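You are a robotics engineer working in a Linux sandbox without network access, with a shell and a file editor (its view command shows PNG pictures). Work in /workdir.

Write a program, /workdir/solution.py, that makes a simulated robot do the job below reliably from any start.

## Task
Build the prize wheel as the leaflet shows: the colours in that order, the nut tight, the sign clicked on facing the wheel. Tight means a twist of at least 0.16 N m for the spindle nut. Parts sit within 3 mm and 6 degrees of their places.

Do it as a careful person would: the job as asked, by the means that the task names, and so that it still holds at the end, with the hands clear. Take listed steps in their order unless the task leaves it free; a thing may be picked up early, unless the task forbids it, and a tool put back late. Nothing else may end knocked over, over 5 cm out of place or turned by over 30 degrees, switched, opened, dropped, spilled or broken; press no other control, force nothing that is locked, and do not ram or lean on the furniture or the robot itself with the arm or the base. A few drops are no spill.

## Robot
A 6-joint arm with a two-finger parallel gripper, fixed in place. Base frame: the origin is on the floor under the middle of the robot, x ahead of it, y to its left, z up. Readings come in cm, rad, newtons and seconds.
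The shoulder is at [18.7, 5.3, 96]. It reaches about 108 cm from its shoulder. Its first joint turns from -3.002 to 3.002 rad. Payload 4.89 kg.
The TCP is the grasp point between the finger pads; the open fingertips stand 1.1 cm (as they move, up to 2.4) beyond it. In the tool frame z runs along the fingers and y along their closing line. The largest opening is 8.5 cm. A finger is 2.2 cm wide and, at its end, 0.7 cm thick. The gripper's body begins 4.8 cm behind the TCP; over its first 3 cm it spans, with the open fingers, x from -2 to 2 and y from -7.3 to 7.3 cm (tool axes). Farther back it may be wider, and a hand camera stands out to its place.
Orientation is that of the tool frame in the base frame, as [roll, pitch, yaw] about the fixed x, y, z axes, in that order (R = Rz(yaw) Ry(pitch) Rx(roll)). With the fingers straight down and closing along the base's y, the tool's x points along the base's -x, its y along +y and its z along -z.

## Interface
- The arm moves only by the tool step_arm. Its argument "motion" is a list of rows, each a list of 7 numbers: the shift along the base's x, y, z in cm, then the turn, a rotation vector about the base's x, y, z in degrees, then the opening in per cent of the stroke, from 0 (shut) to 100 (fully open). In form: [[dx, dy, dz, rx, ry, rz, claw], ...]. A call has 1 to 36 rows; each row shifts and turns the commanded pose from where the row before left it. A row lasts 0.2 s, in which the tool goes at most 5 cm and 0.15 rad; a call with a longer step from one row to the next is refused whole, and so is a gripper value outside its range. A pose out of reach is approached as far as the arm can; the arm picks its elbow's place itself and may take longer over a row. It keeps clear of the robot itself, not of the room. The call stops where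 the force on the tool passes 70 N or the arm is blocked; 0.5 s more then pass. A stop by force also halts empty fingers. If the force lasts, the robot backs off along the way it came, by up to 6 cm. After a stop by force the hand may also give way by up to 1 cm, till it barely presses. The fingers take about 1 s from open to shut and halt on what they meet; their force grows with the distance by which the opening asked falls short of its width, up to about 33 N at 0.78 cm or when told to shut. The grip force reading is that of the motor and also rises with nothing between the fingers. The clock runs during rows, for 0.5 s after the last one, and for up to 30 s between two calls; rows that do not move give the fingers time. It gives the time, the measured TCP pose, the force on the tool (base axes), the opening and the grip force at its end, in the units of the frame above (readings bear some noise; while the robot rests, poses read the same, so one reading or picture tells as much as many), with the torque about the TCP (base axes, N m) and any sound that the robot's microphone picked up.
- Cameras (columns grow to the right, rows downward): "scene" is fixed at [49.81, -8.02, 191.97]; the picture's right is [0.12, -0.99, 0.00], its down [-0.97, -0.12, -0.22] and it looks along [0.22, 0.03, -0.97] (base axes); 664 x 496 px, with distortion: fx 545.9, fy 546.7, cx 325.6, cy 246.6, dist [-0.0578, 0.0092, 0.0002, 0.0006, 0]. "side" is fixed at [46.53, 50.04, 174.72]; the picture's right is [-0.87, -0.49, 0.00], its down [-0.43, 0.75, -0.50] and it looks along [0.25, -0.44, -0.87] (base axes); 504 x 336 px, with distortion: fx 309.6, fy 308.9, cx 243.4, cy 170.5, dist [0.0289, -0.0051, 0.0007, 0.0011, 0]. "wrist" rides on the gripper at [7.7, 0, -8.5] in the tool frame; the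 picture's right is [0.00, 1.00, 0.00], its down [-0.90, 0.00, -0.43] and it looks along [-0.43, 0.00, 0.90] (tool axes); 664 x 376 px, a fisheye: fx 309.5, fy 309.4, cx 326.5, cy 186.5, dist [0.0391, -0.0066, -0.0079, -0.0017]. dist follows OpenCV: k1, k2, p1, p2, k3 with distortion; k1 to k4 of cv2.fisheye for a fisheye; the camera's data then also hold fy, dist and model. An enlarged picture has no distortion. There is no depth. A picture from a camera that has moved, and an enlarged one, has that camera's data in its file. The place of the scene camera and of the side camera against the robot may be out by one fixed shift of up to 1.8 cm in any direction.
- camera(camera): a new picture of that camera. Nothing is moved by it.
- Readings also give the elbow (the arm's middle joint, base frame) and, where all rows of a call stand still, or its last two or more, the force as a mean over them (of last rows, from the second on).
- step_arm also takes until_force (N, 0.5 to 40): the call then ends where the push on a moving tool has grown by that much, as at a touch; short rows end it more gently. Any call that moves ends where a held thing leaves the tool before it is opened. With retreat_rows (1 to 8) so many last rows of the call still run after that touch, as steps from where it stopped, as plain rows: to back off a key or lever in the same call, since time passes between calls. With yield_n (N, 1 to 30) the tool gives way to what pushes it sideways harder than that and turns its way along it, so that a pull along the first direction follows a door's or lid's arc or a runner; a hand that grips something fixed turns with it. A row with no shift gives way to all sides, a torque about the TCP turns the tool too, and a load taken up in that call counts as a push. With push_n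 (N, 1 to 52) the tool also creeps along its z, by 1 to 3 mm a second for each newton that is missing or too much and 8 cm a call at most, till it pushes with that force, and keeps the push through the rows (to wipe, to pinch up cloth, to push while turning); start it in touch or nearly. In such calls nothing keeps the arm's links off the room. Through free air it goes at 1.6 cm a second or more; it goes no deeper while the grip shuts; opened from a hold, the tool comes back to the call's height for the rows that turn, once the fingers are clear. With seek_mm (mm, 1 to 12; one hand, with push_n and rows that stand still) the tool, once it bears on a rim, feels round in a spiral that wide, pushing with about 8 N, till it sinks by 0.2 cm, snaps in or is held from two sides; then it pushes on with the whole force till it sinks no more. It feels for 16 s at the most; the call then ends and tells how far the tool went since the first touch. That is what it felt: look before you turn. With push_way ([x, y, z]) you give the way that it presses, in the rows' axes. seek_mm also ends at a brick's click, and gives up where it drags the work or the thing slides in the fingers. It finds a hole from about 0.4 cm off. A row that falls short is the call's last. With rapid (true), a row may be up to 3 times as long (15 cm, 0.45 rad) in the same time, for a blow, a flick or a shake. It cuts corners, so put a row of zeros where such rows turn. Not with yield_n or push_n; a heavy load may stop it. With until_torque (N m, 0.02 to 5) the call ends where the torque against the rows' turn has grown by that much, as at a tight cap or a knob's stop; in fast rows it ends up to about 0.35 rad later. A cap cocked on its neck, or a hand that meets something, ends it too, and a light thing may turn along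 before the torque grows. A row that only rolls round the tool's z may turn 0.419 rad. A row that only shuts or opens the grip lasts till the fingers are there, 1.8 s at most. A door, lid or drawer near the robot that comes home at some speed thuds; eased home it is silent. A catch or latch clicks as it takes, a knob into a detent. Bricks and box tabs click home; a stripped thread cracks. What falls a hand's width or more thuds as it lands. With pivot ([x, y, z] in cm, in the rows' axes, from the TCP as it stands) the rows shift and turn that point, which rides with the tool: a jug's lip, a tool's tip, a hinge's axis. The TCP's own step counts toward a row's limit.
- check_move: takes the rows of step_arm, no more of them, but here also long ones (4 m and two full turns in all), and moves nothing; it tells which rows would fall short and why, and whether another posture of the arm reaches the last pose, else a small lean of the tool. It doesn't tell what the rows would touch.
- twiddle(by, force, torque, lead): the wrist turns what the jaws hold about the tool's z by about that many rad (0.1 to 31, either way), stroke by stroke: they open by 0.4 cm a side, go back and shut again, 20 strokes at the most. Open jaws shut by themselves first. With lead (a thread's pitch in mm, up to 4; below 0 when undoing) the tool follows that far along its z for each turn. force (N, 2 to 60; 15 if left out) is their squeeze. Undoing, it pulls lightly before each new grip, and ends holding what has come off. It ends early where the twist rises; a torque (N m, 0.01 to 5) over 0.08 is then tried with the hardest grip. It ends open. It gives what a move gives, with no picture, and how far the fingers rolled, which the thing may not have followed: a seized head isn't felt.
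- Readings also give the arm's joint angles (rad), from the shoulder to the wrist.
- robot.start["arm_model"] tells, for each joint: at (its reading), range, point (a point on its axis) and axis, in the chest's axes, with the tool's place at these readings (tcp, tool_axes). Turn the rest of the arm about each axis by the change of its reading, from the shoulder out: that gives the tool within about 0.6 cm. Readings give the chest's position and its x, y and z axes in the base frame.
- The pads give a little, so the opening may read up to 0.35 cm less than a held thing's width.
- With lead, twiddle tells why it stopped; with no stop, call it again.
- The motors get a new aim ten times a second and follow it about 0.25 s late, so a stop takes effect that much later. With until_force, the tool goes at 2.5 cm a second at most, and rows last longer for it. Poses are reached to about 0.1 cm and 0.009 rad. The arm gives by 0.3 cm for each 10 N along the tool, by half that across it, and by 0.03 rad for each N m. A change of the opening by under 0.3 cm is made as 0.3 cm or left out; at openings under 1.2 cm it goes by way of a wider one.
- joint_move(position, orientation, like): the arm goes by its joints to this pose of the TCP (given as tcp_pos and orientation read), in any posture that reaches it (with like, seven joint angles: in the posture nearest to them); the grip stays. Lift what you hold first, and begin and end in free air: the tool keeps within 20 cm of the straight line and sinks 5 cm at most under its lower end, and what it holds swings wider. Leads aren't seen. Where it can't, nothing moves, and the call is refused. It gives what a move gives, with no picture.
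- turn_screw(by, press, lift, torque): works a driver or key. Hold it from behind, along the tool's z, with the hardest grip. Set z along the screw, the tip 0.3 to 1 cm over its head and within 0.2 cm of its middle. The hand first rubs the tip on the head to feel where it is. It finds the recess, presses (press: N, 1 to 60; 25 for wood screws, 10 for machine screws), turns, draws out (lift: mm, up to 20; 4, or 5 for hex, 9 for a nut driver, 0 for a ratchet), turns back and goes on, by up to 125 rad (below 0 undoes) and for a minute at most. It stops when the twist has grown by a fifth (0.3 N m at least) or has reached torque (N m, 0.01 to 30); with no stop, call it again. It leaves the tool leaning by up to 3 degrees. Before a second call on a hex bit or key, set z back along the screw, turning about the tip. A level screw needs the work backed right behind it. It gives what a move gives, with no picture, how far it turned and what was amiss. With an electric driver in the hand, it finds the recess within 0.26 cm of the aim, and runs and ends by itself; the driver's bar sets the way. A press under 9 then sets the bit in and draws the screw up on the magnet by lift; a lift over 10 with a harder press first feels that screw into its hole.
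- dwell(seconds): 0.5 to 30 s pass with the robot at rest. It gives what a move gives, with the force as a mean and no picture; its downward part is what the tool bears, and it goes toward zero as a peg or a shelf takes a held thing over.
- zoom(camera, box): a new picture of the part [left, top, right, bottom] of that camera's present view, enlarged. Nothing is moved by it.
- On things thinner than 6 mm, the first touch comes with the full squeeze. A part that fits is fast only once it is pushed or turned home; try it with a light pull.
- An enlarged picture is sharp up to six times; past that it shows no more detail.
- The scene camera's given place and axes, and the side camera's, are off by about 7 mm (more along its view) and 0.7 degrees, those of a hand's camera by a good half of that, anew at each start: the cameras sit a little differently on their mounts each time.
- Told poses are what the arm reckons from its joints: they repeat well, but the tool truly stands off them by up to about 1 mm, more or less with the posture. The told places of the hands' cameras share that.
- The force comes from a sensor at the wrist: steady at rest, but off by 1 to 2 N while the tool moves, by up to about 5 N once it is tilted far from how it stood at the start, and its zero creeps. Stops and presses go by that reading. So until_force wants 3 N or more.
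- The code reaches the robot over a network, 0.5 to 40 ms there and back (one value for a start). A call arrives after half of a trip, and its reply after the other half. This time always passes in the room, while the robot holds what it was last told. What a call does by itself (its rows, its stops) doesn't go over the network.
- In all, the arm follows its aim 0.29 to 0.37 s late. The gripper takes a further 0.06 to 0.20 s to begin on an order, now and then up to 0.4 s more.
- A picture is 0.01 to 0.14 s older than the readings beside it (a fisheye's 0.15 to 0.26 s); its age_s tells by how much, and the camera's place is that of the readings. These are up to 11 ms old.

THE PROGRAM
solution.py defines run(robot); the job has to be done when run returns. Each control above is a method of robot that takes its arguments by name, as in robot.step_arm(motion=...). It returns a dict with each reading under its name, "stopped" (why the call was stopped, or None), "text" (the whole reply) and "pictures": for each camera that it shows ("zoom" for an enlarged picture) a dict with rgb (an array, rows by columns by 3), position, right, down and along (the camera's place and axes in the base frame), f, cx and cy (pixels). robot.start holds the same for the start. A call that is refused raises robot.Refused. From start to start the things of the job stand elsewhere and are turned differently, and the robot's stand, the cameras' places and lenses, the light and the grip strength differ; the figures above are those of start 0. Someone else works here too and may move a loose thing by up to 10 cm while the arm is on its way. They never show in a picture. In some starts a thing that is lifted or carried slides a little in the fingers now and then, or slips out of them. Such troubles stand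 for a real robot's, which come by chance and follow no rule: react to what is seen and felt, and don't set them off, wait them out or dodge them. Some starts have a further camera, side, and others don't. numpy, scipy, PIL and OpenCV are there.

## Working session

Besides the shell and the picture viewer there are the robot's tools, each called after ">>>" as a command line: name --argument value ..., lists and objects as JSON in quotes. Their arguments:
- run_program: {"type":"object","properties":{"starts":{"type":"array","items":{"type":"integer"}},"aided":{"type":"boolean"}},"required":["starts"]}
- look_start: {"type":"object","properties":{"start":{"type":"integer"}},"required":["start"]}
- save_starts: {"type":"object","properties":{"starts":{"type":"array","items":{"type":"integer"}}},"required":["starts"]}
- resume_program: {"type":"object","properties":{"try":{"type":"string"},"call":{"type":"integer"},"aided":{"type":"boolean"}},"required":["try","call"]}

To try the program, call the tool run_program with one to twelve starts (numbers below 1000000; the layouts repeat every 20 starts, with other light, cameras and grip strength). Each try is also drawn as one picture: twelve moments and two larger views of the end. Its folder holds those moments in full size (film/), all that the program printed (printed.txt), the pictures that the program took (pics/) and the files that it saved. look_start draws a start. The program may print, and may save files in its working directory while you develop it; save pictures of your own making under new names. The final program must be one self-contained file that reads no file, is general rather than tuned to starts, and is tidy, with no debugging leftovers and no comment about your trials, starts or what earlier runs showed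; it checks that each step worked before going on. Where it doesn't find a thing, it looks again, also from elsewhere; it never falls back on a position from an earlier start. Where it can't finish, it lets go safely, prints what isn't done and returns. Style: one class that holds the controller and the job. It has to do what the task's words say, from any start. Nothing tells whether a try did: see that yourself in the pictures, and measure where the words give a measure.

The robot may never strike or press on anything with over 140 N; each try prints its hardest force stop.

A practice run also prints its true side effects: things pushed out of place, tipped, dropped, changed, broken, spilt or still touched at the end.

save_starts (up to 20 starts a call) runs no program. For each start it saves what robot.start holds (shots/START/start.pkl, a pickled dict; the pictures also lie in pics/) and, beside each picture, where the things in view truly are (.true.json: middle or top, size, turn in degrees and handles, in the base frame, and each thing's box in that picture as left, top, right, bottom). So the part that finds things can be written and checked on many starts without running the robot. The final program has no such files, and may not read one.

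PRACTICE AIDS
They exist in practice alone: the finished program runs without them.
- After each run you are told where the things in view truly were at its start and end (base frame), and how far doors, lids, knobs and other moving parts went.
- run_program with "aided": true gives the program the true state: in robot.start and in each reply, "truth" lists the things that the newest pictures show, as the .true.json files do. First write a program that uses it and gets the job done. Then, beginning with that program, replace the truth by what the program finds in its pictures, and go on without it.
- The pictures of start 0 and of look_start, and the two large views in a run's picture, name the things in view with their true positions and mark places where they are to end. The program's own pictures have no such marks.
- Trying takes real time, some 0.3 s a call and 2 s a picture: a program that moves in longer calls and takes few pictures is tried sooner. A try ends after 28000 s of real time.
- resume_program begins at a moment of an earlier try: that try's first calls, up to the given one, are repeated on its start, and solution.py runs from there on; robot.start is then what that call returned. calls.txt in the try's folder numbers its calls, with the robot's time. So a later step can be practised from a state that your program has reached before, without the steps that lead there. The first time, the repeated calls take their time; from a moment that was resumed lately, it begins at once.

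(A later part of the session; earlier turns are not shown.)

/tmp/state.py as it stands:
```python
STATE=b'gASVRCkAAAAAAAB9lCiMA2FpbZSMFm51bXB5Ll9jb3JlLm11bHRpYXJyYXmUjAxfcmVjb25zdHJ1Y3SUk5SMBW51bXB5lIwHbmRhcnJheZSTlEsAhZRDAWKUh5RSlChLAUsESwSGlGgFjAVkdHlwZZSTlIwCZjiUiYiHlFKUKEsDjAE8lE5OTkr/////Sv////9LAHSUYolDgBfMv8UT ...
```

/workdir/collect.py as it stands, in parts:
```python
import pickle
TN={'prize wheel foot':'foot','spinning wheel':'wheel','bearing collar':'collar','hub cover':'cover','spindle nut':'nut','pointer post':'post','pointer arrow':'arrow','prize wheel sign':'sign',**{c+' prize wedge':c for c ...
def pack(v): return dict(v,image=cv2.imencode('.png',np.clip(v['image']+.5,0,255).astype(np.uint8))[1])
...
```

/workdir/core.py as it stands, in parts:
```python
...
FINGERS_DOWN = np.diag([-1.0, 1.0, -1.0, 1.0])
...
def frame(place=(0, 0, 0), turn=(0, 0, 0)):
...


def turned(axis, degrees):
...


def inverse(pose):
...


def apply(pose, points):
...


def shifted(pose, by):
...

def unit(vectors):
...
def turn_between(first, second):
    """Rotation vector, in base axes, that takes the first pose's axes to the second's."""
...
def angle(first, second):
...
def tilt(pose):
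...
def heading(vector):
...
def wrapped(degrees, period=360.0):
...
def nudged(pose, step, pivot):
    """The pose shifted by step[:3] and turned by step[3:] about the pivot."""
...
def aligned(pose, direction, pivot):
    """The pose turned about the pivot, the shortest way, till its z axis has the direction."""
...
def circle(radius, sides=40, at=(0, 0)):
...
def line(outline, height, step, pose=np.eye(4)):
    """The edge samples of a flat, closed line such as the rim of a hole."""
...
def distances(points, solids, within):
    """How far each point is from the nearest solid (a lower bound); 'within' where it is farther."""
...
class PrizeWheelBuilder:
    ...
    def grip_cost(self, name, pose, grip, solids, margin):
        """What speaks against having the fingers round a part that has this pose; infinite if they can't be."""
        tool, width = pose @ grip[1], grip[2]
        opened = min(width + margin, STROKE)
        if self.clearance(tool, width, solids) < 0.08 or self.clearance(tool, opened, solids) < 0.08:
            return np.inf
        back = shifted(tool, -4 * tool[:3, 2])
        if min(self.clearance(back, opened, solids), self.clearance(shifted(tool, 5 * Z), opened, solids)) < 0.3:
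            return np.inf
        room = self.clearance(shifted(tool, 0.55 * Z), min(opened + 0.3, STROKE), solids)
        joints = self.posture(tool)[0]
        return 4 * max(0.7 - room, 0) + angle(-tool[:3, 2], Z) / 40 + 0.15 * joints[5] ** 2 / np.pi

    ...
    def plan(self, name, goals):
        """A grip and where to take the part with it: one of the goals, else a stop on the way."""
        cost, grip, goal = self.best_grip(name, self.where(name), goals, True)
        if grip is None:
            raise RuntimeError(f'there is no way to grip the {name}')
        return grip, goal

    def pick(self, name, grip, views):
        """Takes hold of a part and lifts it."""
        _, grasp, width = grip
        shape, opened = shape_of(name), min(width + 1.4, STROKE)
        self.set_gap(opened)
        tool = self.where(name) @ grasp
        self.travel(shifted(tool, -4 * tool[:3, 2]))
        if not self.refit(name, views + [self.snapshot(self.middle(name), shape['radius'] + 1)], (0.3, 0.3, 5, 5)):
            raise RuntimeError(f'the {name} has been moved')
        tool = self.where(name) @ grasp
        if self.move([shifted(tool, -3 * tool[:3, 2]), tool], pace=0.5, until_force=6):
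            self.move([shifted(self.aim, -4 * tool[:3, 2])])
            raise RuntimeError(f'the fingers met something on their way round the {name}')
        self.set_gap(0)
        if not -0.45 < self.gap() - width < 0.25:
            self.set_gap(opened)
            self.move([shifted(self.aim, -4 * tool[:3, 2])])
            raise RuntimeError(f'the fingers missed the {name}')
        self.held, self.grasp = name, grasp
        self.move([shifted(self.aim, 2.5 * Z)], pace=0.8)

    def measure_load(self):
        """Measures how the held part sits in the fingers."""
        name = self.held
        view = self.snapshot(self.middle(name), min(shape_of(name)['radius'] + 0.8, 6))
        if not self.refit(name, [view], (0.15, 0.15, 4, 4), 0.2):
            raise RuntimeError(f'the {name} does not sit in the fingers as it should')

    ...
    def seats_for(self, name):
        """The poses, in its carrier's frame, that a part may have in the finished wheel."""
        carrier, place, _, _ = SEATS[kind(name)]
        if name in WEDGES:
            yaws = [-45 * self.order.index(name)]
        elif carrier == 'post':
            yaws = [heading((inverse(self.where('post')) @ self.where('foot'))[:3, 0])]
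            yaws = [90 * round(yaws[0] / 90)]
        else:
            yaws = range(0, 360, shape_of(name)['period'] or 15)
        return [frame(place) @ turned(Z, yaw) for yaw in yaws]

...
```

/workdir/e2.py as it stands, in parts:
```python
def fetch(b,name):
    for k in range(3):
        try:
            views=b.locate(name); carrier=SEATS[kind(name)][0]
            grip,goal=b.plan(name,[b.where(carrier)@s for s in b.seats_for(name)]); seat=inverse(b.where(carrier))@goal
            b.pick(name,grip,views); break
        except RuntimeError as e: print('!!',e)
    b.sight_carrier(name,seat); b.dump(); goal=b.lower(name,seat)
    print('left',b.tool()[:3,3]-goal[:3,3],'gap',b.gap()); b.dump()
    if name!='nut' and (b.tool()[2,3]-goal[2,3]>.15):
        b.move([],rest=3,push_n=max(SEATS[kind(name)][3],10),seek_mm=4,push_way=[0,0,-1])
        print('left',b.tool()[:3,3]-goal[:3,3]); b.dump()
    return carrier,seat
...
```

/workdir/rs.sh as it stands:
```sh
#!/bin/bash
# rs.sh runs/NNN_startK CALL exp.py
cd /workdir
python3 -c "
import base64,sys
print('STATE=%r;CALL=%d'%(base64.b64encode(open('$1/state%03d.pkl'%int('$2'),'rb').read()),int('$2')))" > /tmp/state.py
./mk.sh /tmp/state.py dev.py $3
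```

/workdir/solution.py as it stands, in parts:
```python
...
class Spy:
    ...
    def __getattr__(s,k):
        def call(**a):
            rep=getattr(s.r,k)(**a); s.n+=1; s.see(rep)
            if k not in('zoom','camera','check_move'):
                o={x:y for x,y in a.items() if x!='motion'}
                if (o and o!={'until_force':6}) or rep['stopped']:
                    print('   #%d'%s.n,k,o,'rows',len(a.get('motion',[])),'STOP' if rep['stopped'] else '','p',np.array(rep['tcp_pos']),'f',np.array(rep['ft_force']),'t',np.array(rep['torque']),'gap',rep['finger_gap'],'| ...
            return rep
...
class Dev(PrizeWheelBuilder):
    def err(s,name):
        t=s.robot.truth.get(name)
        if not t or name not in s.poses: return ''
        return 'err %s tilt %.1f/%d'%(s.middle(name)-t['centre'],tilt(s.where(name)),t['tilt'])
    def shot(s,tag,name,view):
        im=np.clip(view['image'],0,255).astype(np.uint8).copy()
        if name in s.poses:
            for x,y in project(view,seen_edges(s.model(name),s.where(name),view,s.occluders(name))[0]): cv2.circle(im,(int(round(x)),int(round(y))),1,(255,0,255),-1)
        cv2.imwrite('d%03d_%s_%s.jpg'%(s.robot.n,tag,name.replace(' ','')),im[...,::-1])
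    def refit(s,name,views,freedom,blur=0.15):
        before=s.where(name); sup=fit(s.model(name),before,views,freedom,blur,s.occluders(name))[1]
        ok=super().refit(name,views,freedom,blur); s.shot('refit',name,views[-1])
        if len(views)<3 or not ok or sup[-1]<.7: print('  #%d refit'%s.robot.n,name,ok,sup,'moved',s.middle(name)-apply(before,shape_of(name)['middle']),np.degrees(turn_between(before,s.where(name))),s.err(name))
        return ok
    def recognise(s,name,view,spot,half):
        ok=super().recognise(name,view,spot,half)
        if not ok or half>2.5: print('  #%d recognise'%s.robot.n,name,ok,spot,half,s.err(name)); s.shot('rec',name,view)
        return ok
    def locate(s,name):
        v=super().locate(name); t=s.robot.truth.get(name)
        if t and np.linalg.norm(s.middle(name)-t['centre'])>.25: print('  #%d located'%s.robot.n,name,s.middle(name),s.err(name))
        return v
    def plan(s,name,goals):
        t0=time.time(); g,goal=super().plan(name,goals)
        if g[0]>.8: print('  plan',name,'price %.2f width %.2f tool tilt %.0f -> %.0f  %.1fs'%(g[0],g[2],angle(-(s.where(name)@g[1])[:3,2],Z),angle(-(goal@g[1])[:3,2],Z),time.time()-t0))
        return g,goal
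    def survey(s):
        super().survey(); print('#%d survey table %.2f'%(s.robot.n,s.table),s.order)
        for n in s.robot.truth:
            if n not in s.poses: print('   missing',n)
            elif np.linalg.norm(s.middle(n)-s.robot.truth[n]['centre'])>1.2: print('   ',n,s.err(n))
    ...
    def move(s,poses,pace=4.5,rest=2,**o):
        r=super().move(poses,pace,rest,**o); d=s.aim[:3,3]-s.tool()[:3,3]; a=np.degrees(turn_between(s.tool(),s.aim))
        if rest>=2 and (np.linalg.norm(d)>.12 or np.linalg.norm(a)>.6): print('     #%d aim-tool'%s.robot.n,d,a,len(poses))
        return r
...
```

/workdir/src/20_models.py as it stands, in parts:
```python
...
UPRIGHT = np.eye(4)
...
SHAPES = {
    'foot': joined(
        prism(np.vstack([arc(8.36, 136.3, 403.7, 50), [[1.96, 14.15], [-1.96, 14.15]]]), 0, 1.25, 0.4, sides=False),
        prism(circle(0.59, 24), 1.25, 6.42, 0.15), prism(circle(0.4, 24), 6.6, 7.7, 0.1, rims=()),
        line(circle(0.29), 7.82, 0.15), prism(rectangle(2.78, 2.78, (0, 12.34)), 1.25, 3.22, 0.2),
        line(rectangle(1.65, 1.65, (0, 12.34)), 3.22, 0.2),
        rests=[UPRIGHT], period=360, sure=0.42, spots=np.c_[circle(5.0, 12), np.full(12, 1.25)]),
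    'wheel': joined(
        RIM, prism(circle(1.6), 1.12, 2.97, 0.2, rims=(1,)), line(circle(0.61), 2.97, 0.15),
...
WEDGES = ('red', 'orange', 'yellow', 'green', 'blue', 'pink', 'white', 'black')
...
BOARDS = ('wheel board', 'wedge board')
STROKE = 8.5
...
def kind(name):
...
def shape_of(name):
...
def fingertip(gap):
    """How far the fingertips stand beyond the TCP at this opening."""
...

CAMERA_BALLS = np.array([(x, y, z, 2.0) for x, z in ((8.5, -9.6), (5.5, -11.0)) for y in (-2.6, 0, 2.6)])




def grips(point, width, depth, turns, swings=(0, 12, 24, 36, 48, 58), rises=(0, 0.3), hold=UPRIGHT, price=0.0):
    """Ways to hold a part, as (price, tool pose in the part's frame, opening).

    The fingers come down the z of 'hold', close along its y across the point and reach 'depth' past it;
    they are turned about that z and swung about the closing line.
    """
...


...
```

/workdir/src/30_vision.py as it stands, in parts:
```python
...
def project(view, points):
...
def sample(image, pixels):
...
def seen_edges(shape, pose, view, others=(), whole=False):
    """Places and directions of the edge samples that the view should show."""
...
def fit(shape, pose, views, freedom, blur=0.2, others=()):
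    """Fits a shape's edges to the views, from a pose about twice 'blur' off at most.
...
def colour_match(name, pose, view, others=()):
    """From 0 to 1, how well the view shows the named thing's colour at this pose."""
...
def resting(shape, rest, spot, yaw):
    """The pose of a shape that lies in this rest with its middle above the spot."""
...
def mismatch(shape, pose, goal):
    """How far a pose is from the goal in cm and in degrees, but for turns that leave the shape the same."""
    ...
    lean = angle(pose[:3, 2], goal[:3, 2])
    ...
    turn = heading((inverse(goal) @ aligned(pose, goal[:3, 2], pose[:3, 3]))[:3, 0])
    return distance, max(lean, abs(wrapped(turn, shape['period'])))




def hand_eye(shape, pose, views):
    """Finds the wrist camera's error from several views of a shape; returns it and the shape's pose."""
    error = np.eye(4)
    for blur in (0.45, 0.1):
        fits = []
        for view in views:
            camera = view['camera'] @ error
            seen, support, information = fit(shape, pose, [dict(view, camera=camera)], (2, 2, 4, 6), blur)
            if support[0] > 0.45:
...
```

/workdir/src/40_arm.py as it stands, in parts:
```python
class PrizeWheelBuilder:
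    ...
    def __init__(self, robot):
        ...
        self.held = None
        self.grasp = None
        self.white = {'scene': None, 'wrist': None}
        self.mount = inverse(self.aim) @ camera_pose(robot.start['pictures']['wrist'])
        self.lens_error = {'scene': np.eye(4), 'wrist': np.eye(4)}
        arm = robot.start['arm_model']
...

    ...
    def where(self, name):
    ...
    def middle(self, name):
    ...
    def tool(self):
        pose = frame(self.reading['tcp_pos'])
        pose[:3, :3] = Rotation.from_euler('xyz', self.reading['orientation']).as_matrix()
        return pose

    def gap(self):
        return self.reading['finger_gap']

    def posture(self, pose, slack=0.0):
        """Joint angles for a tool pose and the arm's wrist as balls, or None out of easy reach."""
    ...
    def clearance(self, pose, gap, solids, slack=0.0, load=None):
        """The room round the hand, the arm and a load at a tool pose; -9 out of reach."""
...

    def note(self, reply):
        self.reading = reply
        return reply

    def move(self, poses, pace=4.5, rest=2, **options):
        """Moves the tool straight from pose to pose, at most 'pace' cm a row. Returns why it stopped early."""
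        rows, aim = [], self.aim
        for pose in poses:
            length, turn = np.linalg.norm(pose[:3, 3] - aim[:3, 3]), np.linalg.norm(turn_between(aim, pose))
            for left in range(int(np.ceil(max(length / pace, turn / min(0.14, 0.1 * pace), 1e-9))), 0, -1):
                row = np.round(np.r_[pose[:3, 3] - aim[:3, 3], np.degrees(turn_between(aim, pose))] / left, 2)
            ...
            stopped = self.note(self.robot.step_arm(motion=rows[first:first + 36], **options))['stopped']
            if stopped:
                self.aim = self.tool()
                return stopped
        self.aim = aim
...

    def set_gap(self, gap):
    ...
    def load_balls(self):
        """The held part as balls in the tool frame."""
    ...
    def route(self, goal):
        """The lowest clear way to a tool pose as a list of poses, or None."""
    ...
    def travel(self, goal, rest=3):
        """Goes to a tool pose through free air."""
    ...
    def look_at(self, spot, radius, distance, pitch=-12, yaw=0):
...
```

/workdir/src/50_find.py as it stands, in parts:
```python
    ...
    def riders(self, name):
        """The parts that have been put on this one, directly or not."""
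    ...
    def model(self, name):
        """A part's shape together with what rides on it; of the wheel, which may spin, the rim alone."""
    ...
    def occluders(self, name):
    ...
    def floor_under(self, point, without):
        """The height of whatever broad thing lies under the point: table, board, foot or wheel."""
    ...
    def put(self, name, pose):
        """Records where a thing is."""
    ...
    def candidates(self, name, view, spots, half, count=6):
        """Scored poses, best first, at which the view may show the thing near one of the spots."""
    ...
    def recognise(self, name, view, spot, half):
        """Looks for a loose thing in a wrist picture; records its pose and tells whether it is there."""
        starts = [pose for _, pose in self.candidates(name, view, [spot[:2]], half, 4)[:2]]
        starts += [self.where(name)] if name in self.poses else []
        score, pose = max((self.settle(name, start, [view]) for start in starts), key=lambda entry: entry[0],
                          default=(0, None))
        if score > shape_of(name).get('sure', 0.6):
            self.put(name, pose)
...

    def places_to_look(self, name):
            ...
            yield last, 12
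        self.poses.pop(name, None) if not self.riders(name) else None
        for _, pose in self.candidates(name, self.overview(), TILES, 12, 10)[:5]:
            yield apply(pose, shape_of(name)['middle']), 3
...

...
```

```bash
cd /workdir && python3 - <<'E'
import re
def sub(f,a,b,n=1):
    s=open(f).read(); assert a in s,(f,a); open(f,'w').write(s.replace(a,b,n))
f='src/20_models.py'
sub(f,"""rests=[UPRIGHT], period=360, sure=0.42, spots=np.c_[circle(5.0, 12), np.full(12, 1.25)]),""",
"""rests=[UPRIGHT], period=360, sure=0.42,
        spots=np.c_[np.vstack([circle(5.0, 12), [(x, y) for x in (-2.3, 2.3) for y in (11, 12)]]), np.full(16, 1.25)]),""")
sub(f,"""for y in (-2.6, 0, 2.6)])




def grips""","""for y in (-2.6, 0, 2.6)])


def grips""")
s=open(f).read()
s=s[:s.index('def grips(')]+'''def grips(point, width, depth, turns, swings=(0, 12, 24, 36, 48, 58), rises=(0, 0.3), price=0.0):
    """Ways to hold a part, as (price, tool pose in the part's frame, opening).

    The fingers come down the part's z, close along its y across the point and reach 'depth' past it;
    they are turned about that z and swung about the closing line.
    """
    return [(price + abs(swing) / 25 + 2 * rise,
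             frame(point + rise * Z) @ turned(Z, turn) @ turned(Y, swing) @ FINGERS_DOWN
             @ frame((depth - fingertip(width)) * Z), width)
            for turn in turns for swing in {*swings, *(-np.array(swings))} for rise in rises]


# A grip with this price or more will do for carrying a part, but not for fitting it.
MAKESHIFT = 2.0
GRIPS = {
    'collar': grips((0, 0, 0.8), 3.2, 0.5, range(0, 360, 15)),
    'wheel': grips((0, 0, 2.2), 3.2, 0.8, range(0, 360, 15), swings=(0, 12, 24)),
    'wedge': [grip for turn in range(-180, 180, 15)
              for grip in grips((0, 7.81, 1.9), 1.19, 0.8, [90 + turn], price=abs(turn) / 200)],
    'cover': grips((0, 0, 1.0), 5.0, 0.6, range(0, 360, 15)),
    'nut': (grips((0, 0, 0.95), 2.71, 0.55, range(15, 360, 30), swings=(0,), rises=(0, 0.15))
            + grips((0, 0, 0.95), 2.71, 0.55, range(15, 360, 30), swings=(12, 24, 36, 48, 58), price=MAKESHIFT)),
    'post': grips((0, 0, 4.8), 1.56, 1.0, range(0, 360, 90), rises=(0,)),
    'arrow': grips((0, 0, 0.6), 2.42, 0.35, (90, 270)),
    'sign': (grips((0, 0, 4.6), 0.56, 1.0, (0, 180), swings=(0, 12, 24), rises=(0,))
             + [grip for height in (3.4, 4.2) for depth in (0.3, 0.8) for grip in
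                grips((0, 0, height), 6.95, depth, (90, 270), range(0, 160, 10), (0,), MAKESHIFT + 2 * (0.8 - depth))]),
}

# For each part: what carries it, its place there, how far it slides in, and the push (N) that takes it home.
SEATS = {
    'collar': ('foot', (0, 0, 1.2), 6.6, 10), 'wheel': ('foot', (0, 0, 2.8), 5.0, 10),
    'wedge': ('wheel', (0, 0, 0.6), 0.6, 0), 'cover': ('foot', (0, 0, 4.4), 3.4, 10),
    'nut': ('foot', (0, 0, 6.6), 1.2, 8), 'post': ('foot', (0, 12.34, 1.2), 2.0, 15),
    'arrow': ('post', (0, 0, 6.0), 2.6, 10), 'sign': ('post', (0, 0, 7.2), 1.4, 25),
}
THREAD, PITCH_MM, NUT_TWIST = 0.75, 1.25, 0.3
'''
open(f,'w').write(s)
sub('src/30_vision.py',"""period'])))




def hand_eye""","""period'])))


def lettering(view, pose):
    \"\"\"The share of thin, dark strokes on the face of the sign's plate that the view shows.\"\"\"
    side = np.sign(apply(inverse(pose), view['camera'][:3, 3])[1])
    across, up = np.meshgrid(np.arange(-3.1, 3.1, 0.05), np.arange(2.4, 5.5, 0.05))
    face = sample(view['image'], project(view, apply(pose, np.dstack([across, 0 * up + 0.28 * side, up]))))
    strokes = cv2.morphologyEx(np.log(face[..., :2].mean(2) + 5), cv2.MORPH_BLACKHAT, np.ones((11, 11)))
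    return np.mean(strokes > 0.4)


def hand_eye""")
f='src/40_arm.py'
sub(f,"""        self.grasp = None
""","""        self.grasp = None
        self.width = 0.0
        self.fastened = set()
""")
sub(f,"""    def note(self, reply):
        self.reading = reply
        return reply
""","""    def note(self, reply):
        \"\"\"Takes in a call's readings and notices if the held part is gone.\"\"\"
        self.reading = reply
        if self.held and self.gap() < 0.6 * self.width:
            name, pose, self.held, self.aim = self.held, self.where(self.held), None, self.tool()
            lowest = apply(pose, shape_of(name)['hull'])[:, 2].min()
            self.poses[name] = shifted(pose, (self.floor_under(pose[:3, 3], [name]) - lowest) * Z)
            raise RuntimeError(f'the {name} has slipped out of the fingers')
        return reply
""")
sub(f,"""        if stopped:
            raise RuntimeError(f'the arm was {stopped}')""","""        if stopped:
            self.move([], rest=4)
            raise RuntimeError(f'the arm was stopped: {stopped}')""")
f='src/50_find.py'
sub(f,"""        starts = [pose for _, pose in self.candidates(name, view, [spot[:2]], half, 4)[:2]]
        starts += [self.where(name)] if name in self.poses else []
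        score, pose = max((self.settle(name, start, [view]) for start in starts), key=lambda entry: entry[0],
                          default=(0, None))
""","""        score, pose = self.settle(name, self.where(name), [view]) if name in self.poses else (0, None)
        for _, start in self.candidates(name, view, [spot[:2]], half, 4)[:2] if score < 0.85 else ():
            score, pose = max((score, pose), self.settle(name, start, [view]), key=lambda entry: entry[0])
""")
sub(f,"""        self.poses.pop(name, None) if not self.riders(name) else None
""","")
E
cat > src/60_handle.py <<'E'
    # ------------------------------------------------------------ choosing a grip

    def grip_cost(self, pose, grip, solids, margin):
        """What speaks against having the fingers round a part that has this pose; infinite if they can't be."""
        tool, width = pose @ grip[1], grip[2]
        opened = min(width + margin, STROKE)
        if tool[2, 2] > -0.4 or min(self.clearance(tool, gap, solids) for gap in (width, opened)) < 0.08:
            return np.inf
        if min(self.clearance(shifted(tool, away), opened, solids) for away in (-4 * tool[:3, 2], 5 * Z)) < 0.3:
            return np.inf
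        room = self.clearance(shifted(tool, 0.55 * Z), min(opened + 0.3, STROKE), solids)
        return 4 * max(0.7 - room, 0) + angle(-tool[:3, 2], Z) / 40 + 0.05 * self.posture(tool)[0][5] ** 2

    def best_grip(self, name, pose, goals, firm):
        """The cheapest grip that takes a part from a pose to one of the priced goals, as (cost, grip, goal)."""
        solids, best = self.solids([name]), (np.inf, None, None)
        for grip in sorted(GRIPS[kind(name)], key=lambda grip: grip[0]):
            cost = grip[0] * (1 if firm else 0.3)
            if cost >= best[0] or (firm and grip[0] >= MAKESHIFT):
                break
            cost += self.grip_cost(pose, grip, solids, 1.4)
            for price, goal in goals:
                if cost + price < best[0]:
                    total = cost + price + self.grip_cost(goal, grip, solids, 0.9)
                    best = (total, grip, goal) if total < best[0] else best
        return best

    def free_spots(self, name):
        """The best clear place for a part on each board."""
        radius, others, spots = shape_of(name)['radius'], self.solids([name, *BOARDS]), []
        half = np.maximum(SHAPES['board']['hull'].max(0)[:2] - radius - 1.5, 0)
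        grid = [(x, y, 0.9) for x in np.linspace(-half[0], half[0], 11) for y in np.linspace(-half[1], half[1], 9)]
        for board in BOARDS:
            points = apply(self.where(board), grid)
            room = np.min([distances(points + up * Z, others, 24) for up in (0.5, 3)], 0) - radius
            stretch = np.linalg.norm((points - self.shoulder)[:, :2], axis=1)
            best = np.argmax(np.minimum(room, 10) - 20 * (room < 0.3) - np.abs(stretch - 46) / 5)
            spots += [points[best]] if room[best] > 0.3 else []
        return spots

    def stopovers(self, name, rests, goals, firm):
        """Priced poses on a board from which a new grip takes the part on to one of the goals."""
        poses = [resting(shape_of(name), rest, spot, yaw)
                 for spot in self.free_spots(name) for rest in rests for yaw in range(0, 360, 30)]
        priced = [(self.best_grip(name, pose, goals, firm)[0], pose) for pose in poses]
        return sorted((entry for entry in priced if entry[0] < np.inf), key=lambda entry: entry[0])

    def plan(self, name):
        """A grip, the pose to take the part to, and whether that is its seat or a stop on the way."""
        pose, carrier = self.where(name), self.where(SEATS[kind(name)][0])
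        goals = [(0, carrier @ seat) for seat in self.seats_for(name)]
        _, grip, goal = self.best_grip(name, pose, goals, True)
        if grip:
            return grip, goal, True
        for rests, firm in (([UPRIGHT], True), ([self.nearest_rest(name)], False)):
            goals = self.stopovers(name, rests, goals, firm)
            _, grip, goal = self.best_grip(name, pose, goals, False)
            if grip:
                return grip, goal, False
        raise RuntimeError(f'there is no way to grip the {name}')

    def nearest_rest(self, name):
        """The part's present axes, tipped the least way that lets it lie on a level top."""
        pose = self.where(name)
        leans = [tilt(rest) for rest in shape_of(name)['rests'][:2]]
        lean = np.radians(min(leans, key=lambda lean: abs(lean - tilt(pose))))
        pose = aligned(pose, np.sin(lean) * unit(pose[:3, 2] * [1, 1, 0]) + np.cos(lean) * Z, pose[:3, 3])
        return shifted(pose, -pose[:3, 3])

    # ------------------------------------------------------------ picking and placing

    def grab(self, name, grip, views):
        """Closes the fingers on a part, after a last look at it."""
        _, grasp, width = grip
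        opened = min(width + 1.4, STROKE)
        self.set_gap(opened)
        tool = self.where(name) @ grasp
        self.travel(shifted(tool, -4 * tool[:3, 2]))
        last_look = self.snapshot(self.middle(name), shape_of(name)['radius'] + 1)
        if not self.refit(name, [*views, last_look], (0.3, 0.3, 5, 5)):
            raise RuntimeError(f'the {name} has been moved')
        tool = self.where(name) @ grasp
        met = self.move([shifted(tool, -3 * tool[:3, 2]), tool], pace=0.5, until_force=6)
        if not met:
            self.set_gap(0)
        if met or not -0.45 < self.gap() - width < 0.25:
            self.set_gap(opened)
            self.move([shifted(self.aim, -4 * tool[:3, 2])], pace=1.5)
            raise RuntimeError(f'the fingers did not get round the {name}')
        self.held, self.grasp, self.width = name, inverse(self.where(name)) @ self.tool() @ frame(), width

    def lift(self):
        """Raises the held part straight up till it is clear of whatever it sat on or in."""
        solids, load = self.solids(), self.load_balls()
        for rise in np.arange(2.5, 10, 0.5):
            points = apply(shifted(self.aim, rise * Z), load[:, :3])
            if distances(points, solids, 2).min() > 1 and points[:, 2].min() > self.table + 3.3:
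                break
        if self.move([shifted(self.aim, rise * Z)], pace=0.5, until_force=12):
            name = self.held
            self.release()
            raise RuntimeError(f'the {name} is caught on something')

    def measure_load(self):
        """Measures how the held part sits in the fingers. Its depth in them is changed on good evidence only."""
        name = self.held
        shape, pose = shape_of(name), self.where(name)
        view = self.snapshot(self.middle(name), min(shape['radius'] + 1.2, 6.5))
        kept, support, _ = fit(shape, pose, [view], (0.15, 0.02, 0.7, 4), 0.15)
        starts = [nudged(pose, np.r_[0, 0, -drop, np.radians(swing) * self.tool()[:3, 1]], self.tool()[:3, 3])
                  for drop in (0, 0.5) for swing in (0, -10, 10)]
        slid, better, _ = max((fit(shape, start, [view], (0.3, 0.4, 8, 8), 0.2) for start in starts),
                              key=lambda result: result[1][0])
        if max(support[0], better[0]) < 0.5:
            raise RuntimeError(f'the {name} does not sit in the fingers as it should')
        self.put(name, slid if better[0] > support[0] + 0.1 else kept)

    def release(self):
        """Lets go of the held part and lifts the fingers off it."""
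        if self.held:
            self.poses[self.held], self.held = self.where(self.held), None
        self.set_gap(self.width + 1.0)
        self.move([shifted(self.aim, 4.5 * Z)], pace=1.5, rest=3)

    def set_down(self, goal):
        """Stands or lays the held part at a pose on a board and lets go."""
        self.travel(shifted(goal @ self.grasp, 2.5 * Z))
        self.measure_load()
        self.move([shifted(goal @ self.grasp, 1.0 * Z)], pace=1)
        self.move([shifted(goal @ self.grasp, -0.6 * Z)], pace=0.2, until_force=3)
        self.release()

    def set_aside(self):
        """Puts the held part down at a free place, or else where it was taken from."""
        name, rest = self.held, self.nearest_rest(self.held)
        goals = [resting(shape_of(name), rest, spot, yaw) for spot in self.free_spots(name) for yaw in range(0, 360, 30)]
        solids = self.solids()
        goal = max([self.poses[name], *goals], key=lambda goal: min(
            self.clearance(shifted(goal @ self.grasp, Z), self.width + 1, solids), 1.0)
            - angle(-(goal @ self.grasp)[:3, 2], Z) / 90 - 0.5 * (goal is self.poses[name]))
        self.travel(shifted(goal @ self.grasp, 3 * Z))
        self.move([shifted(goal @ self.grasp, -1.0 * Z)], pace=0.3, until_force=3)
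        self.release()

    # ------------------------------------------------------------ fitting a part

    def seats_for(self, name):
        """The poses, in its carrier's frame, that a part may have in the finished wheel."""
        carrier, place, _, _ = SEATS[kind(name)]
        if name in WEDGES:
            yaws = [-45 * self.order.index(name)]
        elif carrier == 'post':
            yaws = [90 * round(heading((inverse(self.where('post')) @ self.where('foot'))[:3, 0]) / 90)]
        elif name == 'wheel':
            yaws = [0]
        else:
            yaws = range(0, 360, shape_of(name)['period'] or 15)
        return [frame(place) @ turned(Z, yaw) for yaw in yaws]

    def track(self, name, views):
        """Measures a carrier anew: the foot on the table, the wheel in its spin or the post in its socket."""
        pose, shape, others = self.where(name), self.model(name), self.occluders(name)
        if name != 'foot':
            pose = self.where('foot') @ frame(SEATS[name][1]) @ turned(Z, heading(self.seats[name][1][:3, 0]))
        freedom = {'foot': (0.3, 0.002, 0.02, 3), 'wheel': (0.2, 0.02, 0.5, 6), 'post': (0.15, 0.01, 0.8, 3)}[name]
        fits = [fit(shape, pose @ turned(Z, spin), views, freedom, 0.2, others)
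                for spin in (np.arange(-22.5, 22.5, 4.5) if name == 'wheel' else [0])]
        pose, support, _ = max(fits, key=lambda result: result[1].sum())
        if support.min() < shape.get('sure', 0.5):
            return False
        if name == 'wheel':
            pose = max((pose @ turned(Z, 45 * k) for k in range(8)), key=lambda spun: sum(
                colour_match(wedge, spun @ self.seats[wedge][1], views[0]) for wedge in self.riders(name))
                - 0.5 * np.linalg.norm(turn_between(pose, spun)) ** 0.2)
        self.put(name, pose)
        return True

    def sight(self, name, seat):
        """Holds the part over its place, but out of the camera's way, and measures both."""
        carrier, _, entry, _ = SEATS[kind(name)]
        goal = self.where(carrier) @ seat
        aside = 13 if name == 'wheel' else 0 if name in WEDGES else 2.5
        for share, turn in itertools.product((1, 0.8), (0, 30, -30, 60, -60, 90, -90, 135, -135, 180)):
            tool = goal @ turned(Z, turn) @ self.grasp
            tool = shifted(tool, (max(entry, 2.0) + 1.8) * Z - share * aside * unit(tool[:3, 0] * [1, 1, 0]))
            if self.clearance(tool, self.gap(), self.solids(), load=self.load_balls()) > 1 and self.route(tool):
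                break
        self.travel(tool)
        self.measure_load()
        spot, radius = (self.middle('post'), 6) if carrier == 'post' else (self.where(carrier)[:3, 3] + 2 * Z, 12)
        if not self.track(carrier, [self.snapshot(spot, radius)]):
            self.set_aside()
            self.locate('foot')
            raise RuntimeError(f'the {carrier} was not where it had been')

    def shortfall(self, name, seat):
        """How far the held part is above the height to which a push can take it."""
        goal = self.where(SEATS[kind(name)][0]) @ seat
        return self.where(name)[2, 3] - goal[2, 3] - (THREAD if name == 'nut' else 0)

    def push_home(self, name, seat):
        """Pushes the held part down into its seat, feeling for the hole where it bears on a rim."""
        push = SEATS[kind(name)][3]
        self.move([shifted(self.aim, -(self.shortfall(name, seat) + 0.4) * Z)], pace=0.3, until_force=5)
        for _ in range(3 if push else 0):
            if self.shortfall(name, seat) < 0.15:
                break
            self.move([], rest=3, push_n=push, seek_mm=3, push_way=[0, 0, -1])
        return self.shortfall(name, seat) < 0.25

    def insert(self, name, seat):
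        """Takes the held part to its seat."""
        carrier, _, entry, _ = SEATS[kind(name)]
        for _ in range(3):
            self.sight(name, seat)
            tool = self.where(carrier) @ seat @ self.grasp
            if name == 'nut' and angle(-tool[:3, 2], Z) > 5:
                break
            self.travel(shifted(tool, (entry + 1.0) * Z))
            if self.push_home(name, seat):
                return
            if self.shortfall(name, seat) < entry - 0.5 and carrier != 'wheel':
                return
            self.lift()
        raise RuntimeError(f'the {name} does not go into its place')

    def tighten(self):
        """Screws the held nut down till the twist asked for is reached twice running."""
        self.poses['nut'], self.held, stops = self.where('nut'), None, 0
        for _ in range(8):
            reply = self.note(self.robot.twiddle(by=15, force=15, torque=NUT_TWIST, lead=PITCH_MM))
            stops = stops + 1 if 'twist' in (reply['stopped'] or '') else 0
            if stops == 2:
                self.fastened.add('nut')
                break
        self.aim = self.tool()
        self.poses['nut'] = self.aim @ inverse(self.grasp)
E
cat > src/70_job.py <<'E'
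    # ------------------------------------------------------------ the job

    def name_the_sides(self, name):
        """Settles which way round a part counts where its shape alone doesn't tell."""
        pose = self.where(name)
        if name == 'wheel':
            self.put(name, pose @ turned(Z, -45 * round(heading(pose[:3, 1]) / 45)))
        elif name == 'sign' and tilt(pose) < 45:
            yaw = wrapped(heading(pose[:3, 1]) - heading(self.middle(name) - self.shoulder), 180)
            view = self.look_at(self.middle(name), 5.5, 20, 26, yaw)
            sees_front = apply(inverse(pose), view['camera'][:3, 3])[1] < 0
            if (lettering(view, pose) > 0.04) != sees_front:
                self.put(name, pose @ turned(Z, 180))

    def nearest_seat(self, name):
        """The seat that a part is nearest to, and its distance aside, its height over it and its turn."""
        own = inverse(self.where(SEATS[kind(name)][0])) @ self.where(name)
        seat = min(self.seats_for(name), key=lambda seat: np.linalg.norm(turn_between(own, seat)))
        shape = shape_of(name)
        off = apply(own, shape['middle']) - apply(seat, shape['middle'])
        turn = mismatch(shape, own, seat)[1] if name in ('collar', 'cover', 'nut', 'wheel') else np.degrees(
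            np.linalg.norm(turn_between(own, seat)))
        return seat, np.hypot(*off[:2]), off[2], turn

    def step(self, name):
        """Looks at a part and takes it one step nearer to its place; tells whether it was there already."""
        carrier, _, entry, _ = SEATS[kind(name)]
        views = self.locate(name)
        if name in WEDGES and np.linalg.norm(self.middle(name) - self.middle('wheel')) < 8:
            self.track('wheel', views)
        seat, aside, above, turn = self.nearest_seat(name)
        if name == 'sign' or aside > 1:
            self.name_the_sides(name)
            seat, aside, above, turn = self.nearest_seat(name)
        if np.hypot(aside, above) < 0.27 and turn < 5 and (name != 'nut' or name in self.fastened):
            self.seats[name] = carrier, seat
            return True
        if name not in WEDGES and aside < 0.4 and above < entry - 0.3 and turn < 8:
            grip = self.best_grip(name, self.where(name), [(0, self.where(name))], True)[1]
            if grip is None:
                raise RuntimeError(f'there is no way to grip the {name}')
            self.grab(name, grip, views)
            self.push_home(name, seat)
        else:
            grip, goal, final = self.plan(name)
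            self.grab(name, grip, views)
            self.lift()
            if not final:
                self.set_down(goal)
                return False
            self.insert(name, inverse(self.where(carrier)) @ goal)
        if name == 'nut':
            self.tighten()
        self.release()
        return False

    def recover(self):
        """Frees the hand after a setback."""
        try:
            if self.held:
                self.set_aside()
            else:
                self.move([shifted(self.aim, 3 * Z)], pace=1)
        except (RuntimeError, self.robot.Refused) as trouble:
            print(f'Setback: {trouble}.')
            if self.held:
                self.move([shifted(self.aim, (self.table - self.aim[2, 3]) * Z)], pace=0.5, until_force=4)
                self.release()

    def persist(self, action, tries):
        """Repeats an action till it reports success."""
        for _ in range(tries):
            try:
                if action():
                    return True
            except (RuntimeError, self.robot.Refused) as trouble:
                print(f'Setback: {trouble}.')
                self.recover()
        return False

    def build(self):
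        """Does the job and returns what isn't done."""
        if not self.persist(self.survey, 3):
            return 'the parts and the leaflet could not be made out, so nothing is built'
        parts = ['collar', 'wheel', *self.order, 'cover', 'nut', 'post', 'arrow', 'sign']
        for done, name in enumerate(parts):
            if not self.persist(lambda: self.step(name), 10):
                return 'not fitted: ' + ', '.join(parts[done:])
        return None

    def stand_clear(self):
        self.travel(turned(Z, -78) @ shifted(FINGERS_DOWN, [46, 0, self.table + 36]))
        return True


def run(robot):
    builder = PrizeWheelBuilder(robot)
    missing = builder.build()
    builder.persist(builder.stand_clear, 2)
    print(f'Not done: {missing}.' if missing else 'The prize wheel is built.')
E
cat >> src/50_find.py <<'E'
        return True
E
sed -i 's/ @ self.tool() @ frame(), width/ @ self.tool(), width/' src/60_handle.py
cat > dev.py <<'E'
import pickle, time
TN={'prize wheel foot':'foot','spinning wheel':'wheel','bearing collar':'collar','hub cover':'cover','spindle nut':'nut','pointer post':'post','pointer arrow':'arrow','prize wheel sign':'sign',**{c+' prize wedge':c for c in WEDGES}}
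np.set_printoptions(precision=2,suppress=True,linewidth=200)
LOG=open('log.txt','w')
def log(*a): print(*a,file=LOG,flush=True)
_print=print
def print(*a,**k):
    _print(*a,**k)
    if not k: log('***',*a)
class Spy:
    def __init__(s,r): s.r=r; s.start=r.start; s.Refused=r.Refused; s.n=0; s.truth={}; s.see(r.start); s.last=r.start
    def see(s,rep):
        for t in rep.get('truth') or []:
            if t['name'] in TN: s.truth[TN[t['name']]]=t
    def __getattr__(s,k):
        def call(**a):
            rep=getattr(s.r,k)(**a); s.n+=1; s.see(rep)
            if k not in('zoom','camera','check_move'):
                o={x:y for x,y in a.items() if x!='motion'}
                extra=' '.join(l for l in rep['text'].split('\n') if not l.startswith(STD)).replace('the force on the tool changed by as much as was asked; the commanded pose now lies on the row\'s line, as far along as the tool got','force')[:300]
                if (o and o not in({'until_force':6},{'until_force':12})) or rep['stopped'] or extra:
                    log('   #%d'%s.n,k[:4],' '.join('%s=%s'%x for x in o.items() if x[0]!='push_way'),'p',np.array(rep['tcp_pos']),'f',np.array(rep['ft_force']),'gap',rep['finger_gap'],'|',extra)
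            return rep
        return call
STD=('clock','tcp_pos','orientation','ft_force','torque','finger_','joint','elbow','chest','truth','mean force')
def log_(*a): _print(*a,file=LOG,flush=True)
log=log_
Core=PrizeWheelBuilder
class Dev(Core):
    def err(s,name):
        t=s.robot.truth.get(name)
        if not t or name not in s.poses: return ''
        return 'err %s tilt %.1f/%d'%(s.middle(name)-t['centre'],tilt(s.where(name)),t['tilt'])
    def snapshot(s,*a):
        s.view=super().snapshot(*a); return s.view
    def shot(s,tag,name,view=None):
        view=view or s.view
        im=np.clip(view['image'],0,255).astype(np.uint8).copy()
        if name in s.poses:
            for x,y in project(view,seen_edges(s.model(name),s.where(name),view,s.occluders(name))[0]): cv2.circle(im,(int(round(x)),int(round(y))),1,(255,0,255),-1)
        cv2.imwrite('d%03d_%s_%s.jpg'%(s.robot.n,tag,name.replace(' ','')),im[...,::-1])
    def refit(s,name,views,freedom,blur=0.15):
        before=s.where(name); sup=fit(s.model(name),before,views,freedom,blur,s.occluders(name))[1]
        ok=super().refit(name,views,freedom,blur); s.shot('refit',name)
        if not ok or sup[-1]<.7: log('  #%d refit'%s.robot.n,name,ok,sup,s.err(name))
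        return ok
    def measure_load(s):
        name=s.held; before=s.where(name)
        try: super().measure_load()
        finally:
            s.shot('load',name); sup=[fit(shape_of(name),p,[s.view],(1e-3,)*4,0.02)[1][0] for p in (before,s.where(name))]
            log('  #%d load'%s.robot.n,name,np.array(sup),'moved',s.middle(name)-apply(before,shape_of(name)['middle']),np.degrees(turn_between(before,s.where(name))).round(1),s.err(name))
    def track(s,name,views):
        before=s.where(name); ok=super().track(name,views); s.shot('track',name)
        sup=fit(s.model(name),s.where(name),views,(1e-3,)*4,0.02,s.occluders(name))[1]
        log('  #%d track'%s.robot.n,name,ok,sup,'moved',s.where(name)[:3,3]-before[:3,3],np.degrees(turn_between(before,s.where(name))).round(1),s.err(name))
        return ok
    def recognise(s,name,view,spot,half):
        ok=super().recognise(name,view,spot,half)
        if not ok or half>2.5: log('  #%d recognise'%s.robot.n,name,ok,spot,half,s.err(name)); s.shot('rec',name,view)
        return ok
    def settle(s,*a):
        r=super().settle(*a); s.score=r[0]; return r
    def locate(s,name):
        v=super().locate(name); s.shot('loc',name)
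        near=''
        if name!='foot':
            n=s.nearest_seat(name)[1:]
            if n[0]<3: near='aside %.2f above %.2f turn %.1f'%n
        log('  #%d located'%s.robot.n,name,'%.2f'%s.score,s.middle(name).round(1),s.err(name),near)
        return v
    def name_the_sides(s,name):
        super().name_the_sides(name)
        if name=='sign' and tilt(s.where(name))<45: s.shot('face',name); log('  lettering %.3f yaw %.0f true %s'%(lettering(s.view,s.where(name)),heading(s.where(name)[:3,0]),s.robot.truth.get(name,{}).get('yaw')))
    def plan(s,name):
        t0=time.time(); g,goal,final=super().plan(name)
        if g[0]>.8 or not final: log('  plan',name,final,'price %.2f width %.2f tool tilt %.0f -> %.0f  %.1fs'%(g[0],g[2],angle(-(s.where(name)@g[1])[:3,2],Z),angle(-(goal@g[1])[:3,2],Z),time.time()-t0),goal[:3,3])
        return g,goal,final
    def push_home(s,name,seat):
        ok=super().push_home(name,seat); log('  #%d pushed'%s.robot.n,name,ok,'short %.2f'%s.shortfall(name,seat)); return ok
    def survey(s):
        super().survey(); log('#%d survey table %.2f'%(s.robot.n,s.table),s.order)
        for n in s.robot.truth:
            if n not in s.poses: log('   missing',n)
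            elif np.linalg.norm(s.middle(n)-s.robot.truth[n]['centre'])>1.2: log('   ',n,s.err(n))
        return True
    def step(s,name):
        s.dump(); log('#%d step %s t=%.0f'%(s.robot.n,name,s.reading['clock']))
        return super().step(name)
    def dump(s):
        s.lenses={k:dict(v,rgb=v['rgb'].shape) for k,v in s.robot.start['pictures'].items()}; s.last={k:v for k,v in s.reading.items() if k not in('pictures','truth')}
        pickle.dump({k:v for k,v in s.__dict__.items() if k not in('robot','reading','view')},open('state%03d.pkl'%s.robot.n,'wb'))
    def move(s,poses,pace=4.5,rest=2,**o):
        r=super().move(poses,pace,rest,**o); d=s.aim[:3,3]-s.tool()[:3,3]; a=np.degrees(turn_between(s.tool(),s.aim))
        if rest>=2 and not o and (np.linalg.norm(d)>.15 or np.linalg.norm(a)>.8): log('     #%d aim-tool'%s.robot.n,d,a,len(poses))
        return r
def begin(robot):
    spy=Spy(robot)
    if 'STATE' not in globals(): return Dev(spy)
    import base64
    st=pickle.loads(base64.b64decode(STATE)); b=Dev.__new__(Dev); b.width=0; b.fastened=set(); b.__dict__.update(st)
    b.robot=spy; spy.n=CALL; spy.start=dict(robot.start,pictures={k:dict(v,rgb=np.zeros(v['rgb'],np.uint8)) for k,v in st['lenses'].items()})
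    if 'tcp_pos' not in robot.start: b.reading=st['last']
    else: b.reading=robot.start
    b.survey=lambda: True
    step=b.step; b.__class__=type('Resumed',(Dev,),dict(survey=lambda s:True,step=lambda s,n: n in s.seats or Dev.step(s,n))); del b.survey
    return b
PrizeWheelBuilder=begin
E
echo "" > e0.py
./rs.sh runs/016_start0 316 e0.py
```

```text
1513 solution.py
```

>>> resume_program --try "016_start0" --call 316 --aided true

```text
start 0: the program ran to its end; ended at 861 s after 52 calls; force stops 0; side effects: none; picture: runs/017_start0/film.png
truly, at the start (base frame, cm): prize wheel foot middle [79.9, -1.4, 78.9], turned -88.0 degrees; bearing collar middle [59.4, 31.1, 76.3], turned -130.0 degrees; spinning wheel middle [78.3, 24.7, 77.4], turned -90.0 degrees; red prize wedge middle [75.0, -41.0, 77.3], turned -96.0 degrees; white prize wedge middle [86.4, -23.0, 77.1], turned -59.0 degrees; blue prize wedge middle [65.2, -36.2, 77.3], turned -90.0 degrees; yellow prize wedge middle [85.2, -44.1, 77.3], turned -90.0 degrees; green prize wedge middle [72.0, -54.7, 76.4], turned -111.0 degrees; pink prize wedge middle [85.2, -36.2, 77.3], turned -90.0 degrees; black prize wedge middle [75.1, -24.5, 77.3], turned -148.0 degrees; orange prize wedge middle [65.2, -28.3, 77.3], turned -90.0 degrees; hub cover middle [75.4, 47.1, 76.0], turned 43.0 degrees; pointer post middle [67.0, 16.4, 80.2], turned -90.0 degrees; pointer arrow middle [68.7, -15.5, 75.6], turned 98.0 degrees; spindle nut middle [61.1, 4.3, 75.7], turned -71.0 degrees; prize wheel sign middle [99.3, 35.2, 76.0], turned 123.0 degrees
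truly, at the end (base frame, cm): prize wheel foot middle [79.9, -1.4, 78.9], turned -88.0 degrees; spinning wheel middle [77.0, -1.5, 79.3], turned -92.0 degrees; red prize wedge middle [77.2, 4.1, 79.8], turned -2.0 degrees; white prize wedge middle [81.1, 2.4, 79.8], turned -47.0 degrees; blue prize wedge middle [82.6, -1.7, 79.8], turned -92.0 degrees; yellow prize wedge middle [80.9, -5.7, 79.8], turned -137.0 degrees; green prize wedge middle [76.8, -7.1, 79.8], turned 178.0 degrees; pink prize wedge middle [72.9, -5.3, 79.8], turned 133.0 degrees; black prize wedge middle [71.3, -1.3, 79.8], turned 89.0 degrees; orange prize wedge middle [73.2, 2.6, 79.8], turned 43.0 degrees; hub cover middle [77.0, -1.4, 80.4], turned 8.0 degrees; pointer post middle [89.4, -1.1, 80.5], turned -89.0 degrees; pointer arrow middle [87.4, -1.1, 82.8], turned -89.0 degrees; spindle nut middle [77.0, -1.5, 82.4], turned -98.0 degrees; prize wheel sign middle [99.3, 35.2, 76.0], turned 123.0 degrees
Setback: there is no way to grip the sign.
Setback: there is no way to grip the sign.
Setback: there is no way to grip the sign.
Setback: there is no way to grip the sign.
Setback: there is no way to grip the sign.
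Setback: there is no way to grip the sign.
Setback: there is no way to grip the sign.
Setback: there is no way to grip the sign.
Setback: there is no way to grip the sign.
Setback: there is no way to grip the sign.
Not done: not fitted: sign.
```

```bash
cd /workdir && head -12 runs/017_start0/log.txt; ls runs/017_start0 | head -20; cat > t10.py <<'E'
import pickle,sys,time
from core import *
np.set_printoptions(precision=2,suppress=True,linewidth=200)
def state(f):
    st=pickle.load(open(f,'rb')); b=PrizeWheelBuilder.__new__(PrizeWheelBuilder); b.__dict__.update(st); b.reading=st['last']; return b
if __name__=='__main__':
    import glob
    b=state(sorted(glob.glob('runs/017_start0/state*.pkl'))[-1])
    p=b.where('sign'); print(p, b.middle('sign'),b.free_spots('sign'))
    sol=b.solids(['sign'])
    for g in GRIPS['sign']:
        t=p@g[1]
        if t[2,2]<-.4: print('%.1f'%g[0],t[:3,3],t[:3,2],t[:3,0],'%.2f %.2f'%(b.clearance(t,g[2],sol),b.clearance(t,g[2]+1.4,sol)),b.grip_cost(p,g,sol,1.4)) if b.clearance(t,g[2],sol)>-9 else None
E
python3 t10.py
```

```text
#316 step sign t=770
  #320 located sign 0.87 [99.3 35.2 75.9] err [-0.01  0.02 -0.15] tilt 103.0/103 
*** Setback: there is no way to grip the sign.
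#321 step sign t=781
  #325 located sign 0.87 [99.3 35.2 75.9] err [-0.02  0.01 -0.14] tilt 103.0/103 
*** Setback: there is no way to grip the sign.
#326 step sign t=788
  #330 located sign 0.86 [99.3 35.2 75.8] err [-0.02  0.   -0.16] tilt 103.0/103 
*** Setback: there is no way to grip the sign.
#331 step sign t=796
  #335 located sign 0.81 [99.3 35.2 75.9] err [-0.    0.02 -0.14] tilt 103.0/103 
*** Setback: there is no way to grip the sign.
calls.txt
d320_loc_sign.jpg
d325_loc_sign.jpg
d330_loc_sign.jpg
d335_loc_sign.jpg
d340_loc_sign.jpg
d345_loc_sign.jpg
d350_loc_sign.jpg
d355_loc_sign.jpg
d360_loc_sign.jpg
d365_loc_sign.jpg
film
film.png
log.txt
pics
printed.txt
solution.py
state316.pkl
state321.pkl
state326.pkl
[[-0.55  0.19  0.82 96.85]
 [ 0.84  0.12  0.53 33.62]
 [ 0.    0.97 -0.22 76.51]
 [ 0.    0.    0.    1.  ]] [99.28 35.21 75.84] [array([66.63, 31.98, 75.84]), array([ 66.62, -30.21,  75.85])]
8.2 [99.11 35.09 76.95] [ 0.38  0.25 -0.89] [0.75 0.49 0.45] 0.04 0.48 inf
8.6 [98.94 34.98 76.83] [ 0.5   0.33 -0.8 ] [0.67 0.44 0.6 ] -0.09 0.30 inf
9.0 [98.79 34.89 76.67] [ 0.61  0.4  -0.68] [0.57 0.37 0.73] -0.20 0.14 inf
9.0 [98.79 34.89 76.67] [ 0.61  0.4  -0.68] [-0.57 -0.37 -0.73] -1.32 -1.32 inf
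8.6 [98.94 34.98 76.83] [ 0.5   0.33 -0.8 ] [-0.67 -0.44 -0.6 ] -0.09 0.30 inf
8.2 [99.11 35.09 76.95] [ 0.38  0.25 -0.89] [-0.75 -0.49 -0.45] 0.04 0.48 inf
7.2 [99.3  35.22 76.51] [ 0.38  0.25 -0.89] [0.75 0.49 0.45] -0.40 0.04 inf
7.6 [99.19 35.15 76.43] [ 0.5   0.33 -0.8 ] [0.67 0.44 0.6 ] -0.49 -0.10 inf
8.0 [99.1  35.09 76.33] [ 0.61  0.4  -0.68] [0.57 0.37 0.73] -0.54 -0.20 inf
8.0 [99.1  35.09 76.33] [ 0.61  0.4  -0.68] [-0.57 -0.37 -0.73] -1.66 -1.66 inf
7.6 [99.19 35.15 76.43] [ 0.5   0.33 -0.8 ] [-0.67 -0.44 -0.6 ] -0.49 -0.10 inf
7.2 [99.3  35.22 76.51] [ 0.38  0.25 -0.89] [-0.75 -0.49 -0.45] -0.40 0.04 inf
8.2 [99.76 35.52 76.77] [ 0.38  0.25 -0.89] [0.75 0.49 0.45] -0.14 0.30 inf
8.6 [99.59 35.41 76.65] [ 0.5   0.33 -0.8 ] [0.67 0.44 0.6 ] -0.27 0.12 inf
9.0 [99.45 35.32 76.49] [ 0.61  0.4  -0.68] [0.57 0.37 0.73] -0.38 -0.04 inf
9.0 [99.45 35.32 76.49] [ 0.61  0.4  -0.68] [-0.57 -0.37 -0.73] -1.50 -1.50 inf
8.6 [99.59 35.41 76.65] [ 0.5   0.33 -0.8 ] [-0.67 -0.44 -0.6 ] -0.27 0.12 inf
8.2 [99.76 35.52 76.77] [ 0.38  0.25 -0.89] [-0.75 -0.49 -0.45] -0.14 0.30 inf
7.2 [99.95 35.65 76.33] [ 0.38  0.25 -0.89] [0.75 0.49 0.45] -0.58 -0.14 inf
7.6 [99.84 35.58 76.25] [ 0.5   0.33 -0.8 ] [0.67 0.44 0.6 ] -0.67 -0.28 inf
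8.0 [99.75 35.52 76.15] [ 0.61  0.4  -0.68] [0.57 0.37 0.73] -0.72 -0.38 inf
8.0 [99.75 35.52 76.15] [ 0.61  0.4  -0.68] [-0.57 -0.37 -0.73] -1.84 -1.84 inf
7.6 [99.84 35.58 76.25] [ 0.5   0.33 -0.8 ] [-0.67 -0.44 -0.6 ] -0.67 -0.28 inf
7.2 [99.95 35.65 76.33] [ 0.38  0.25 -0.89] [-0.75 -0.49 -0.45] -0.58 -0.14 inf
```

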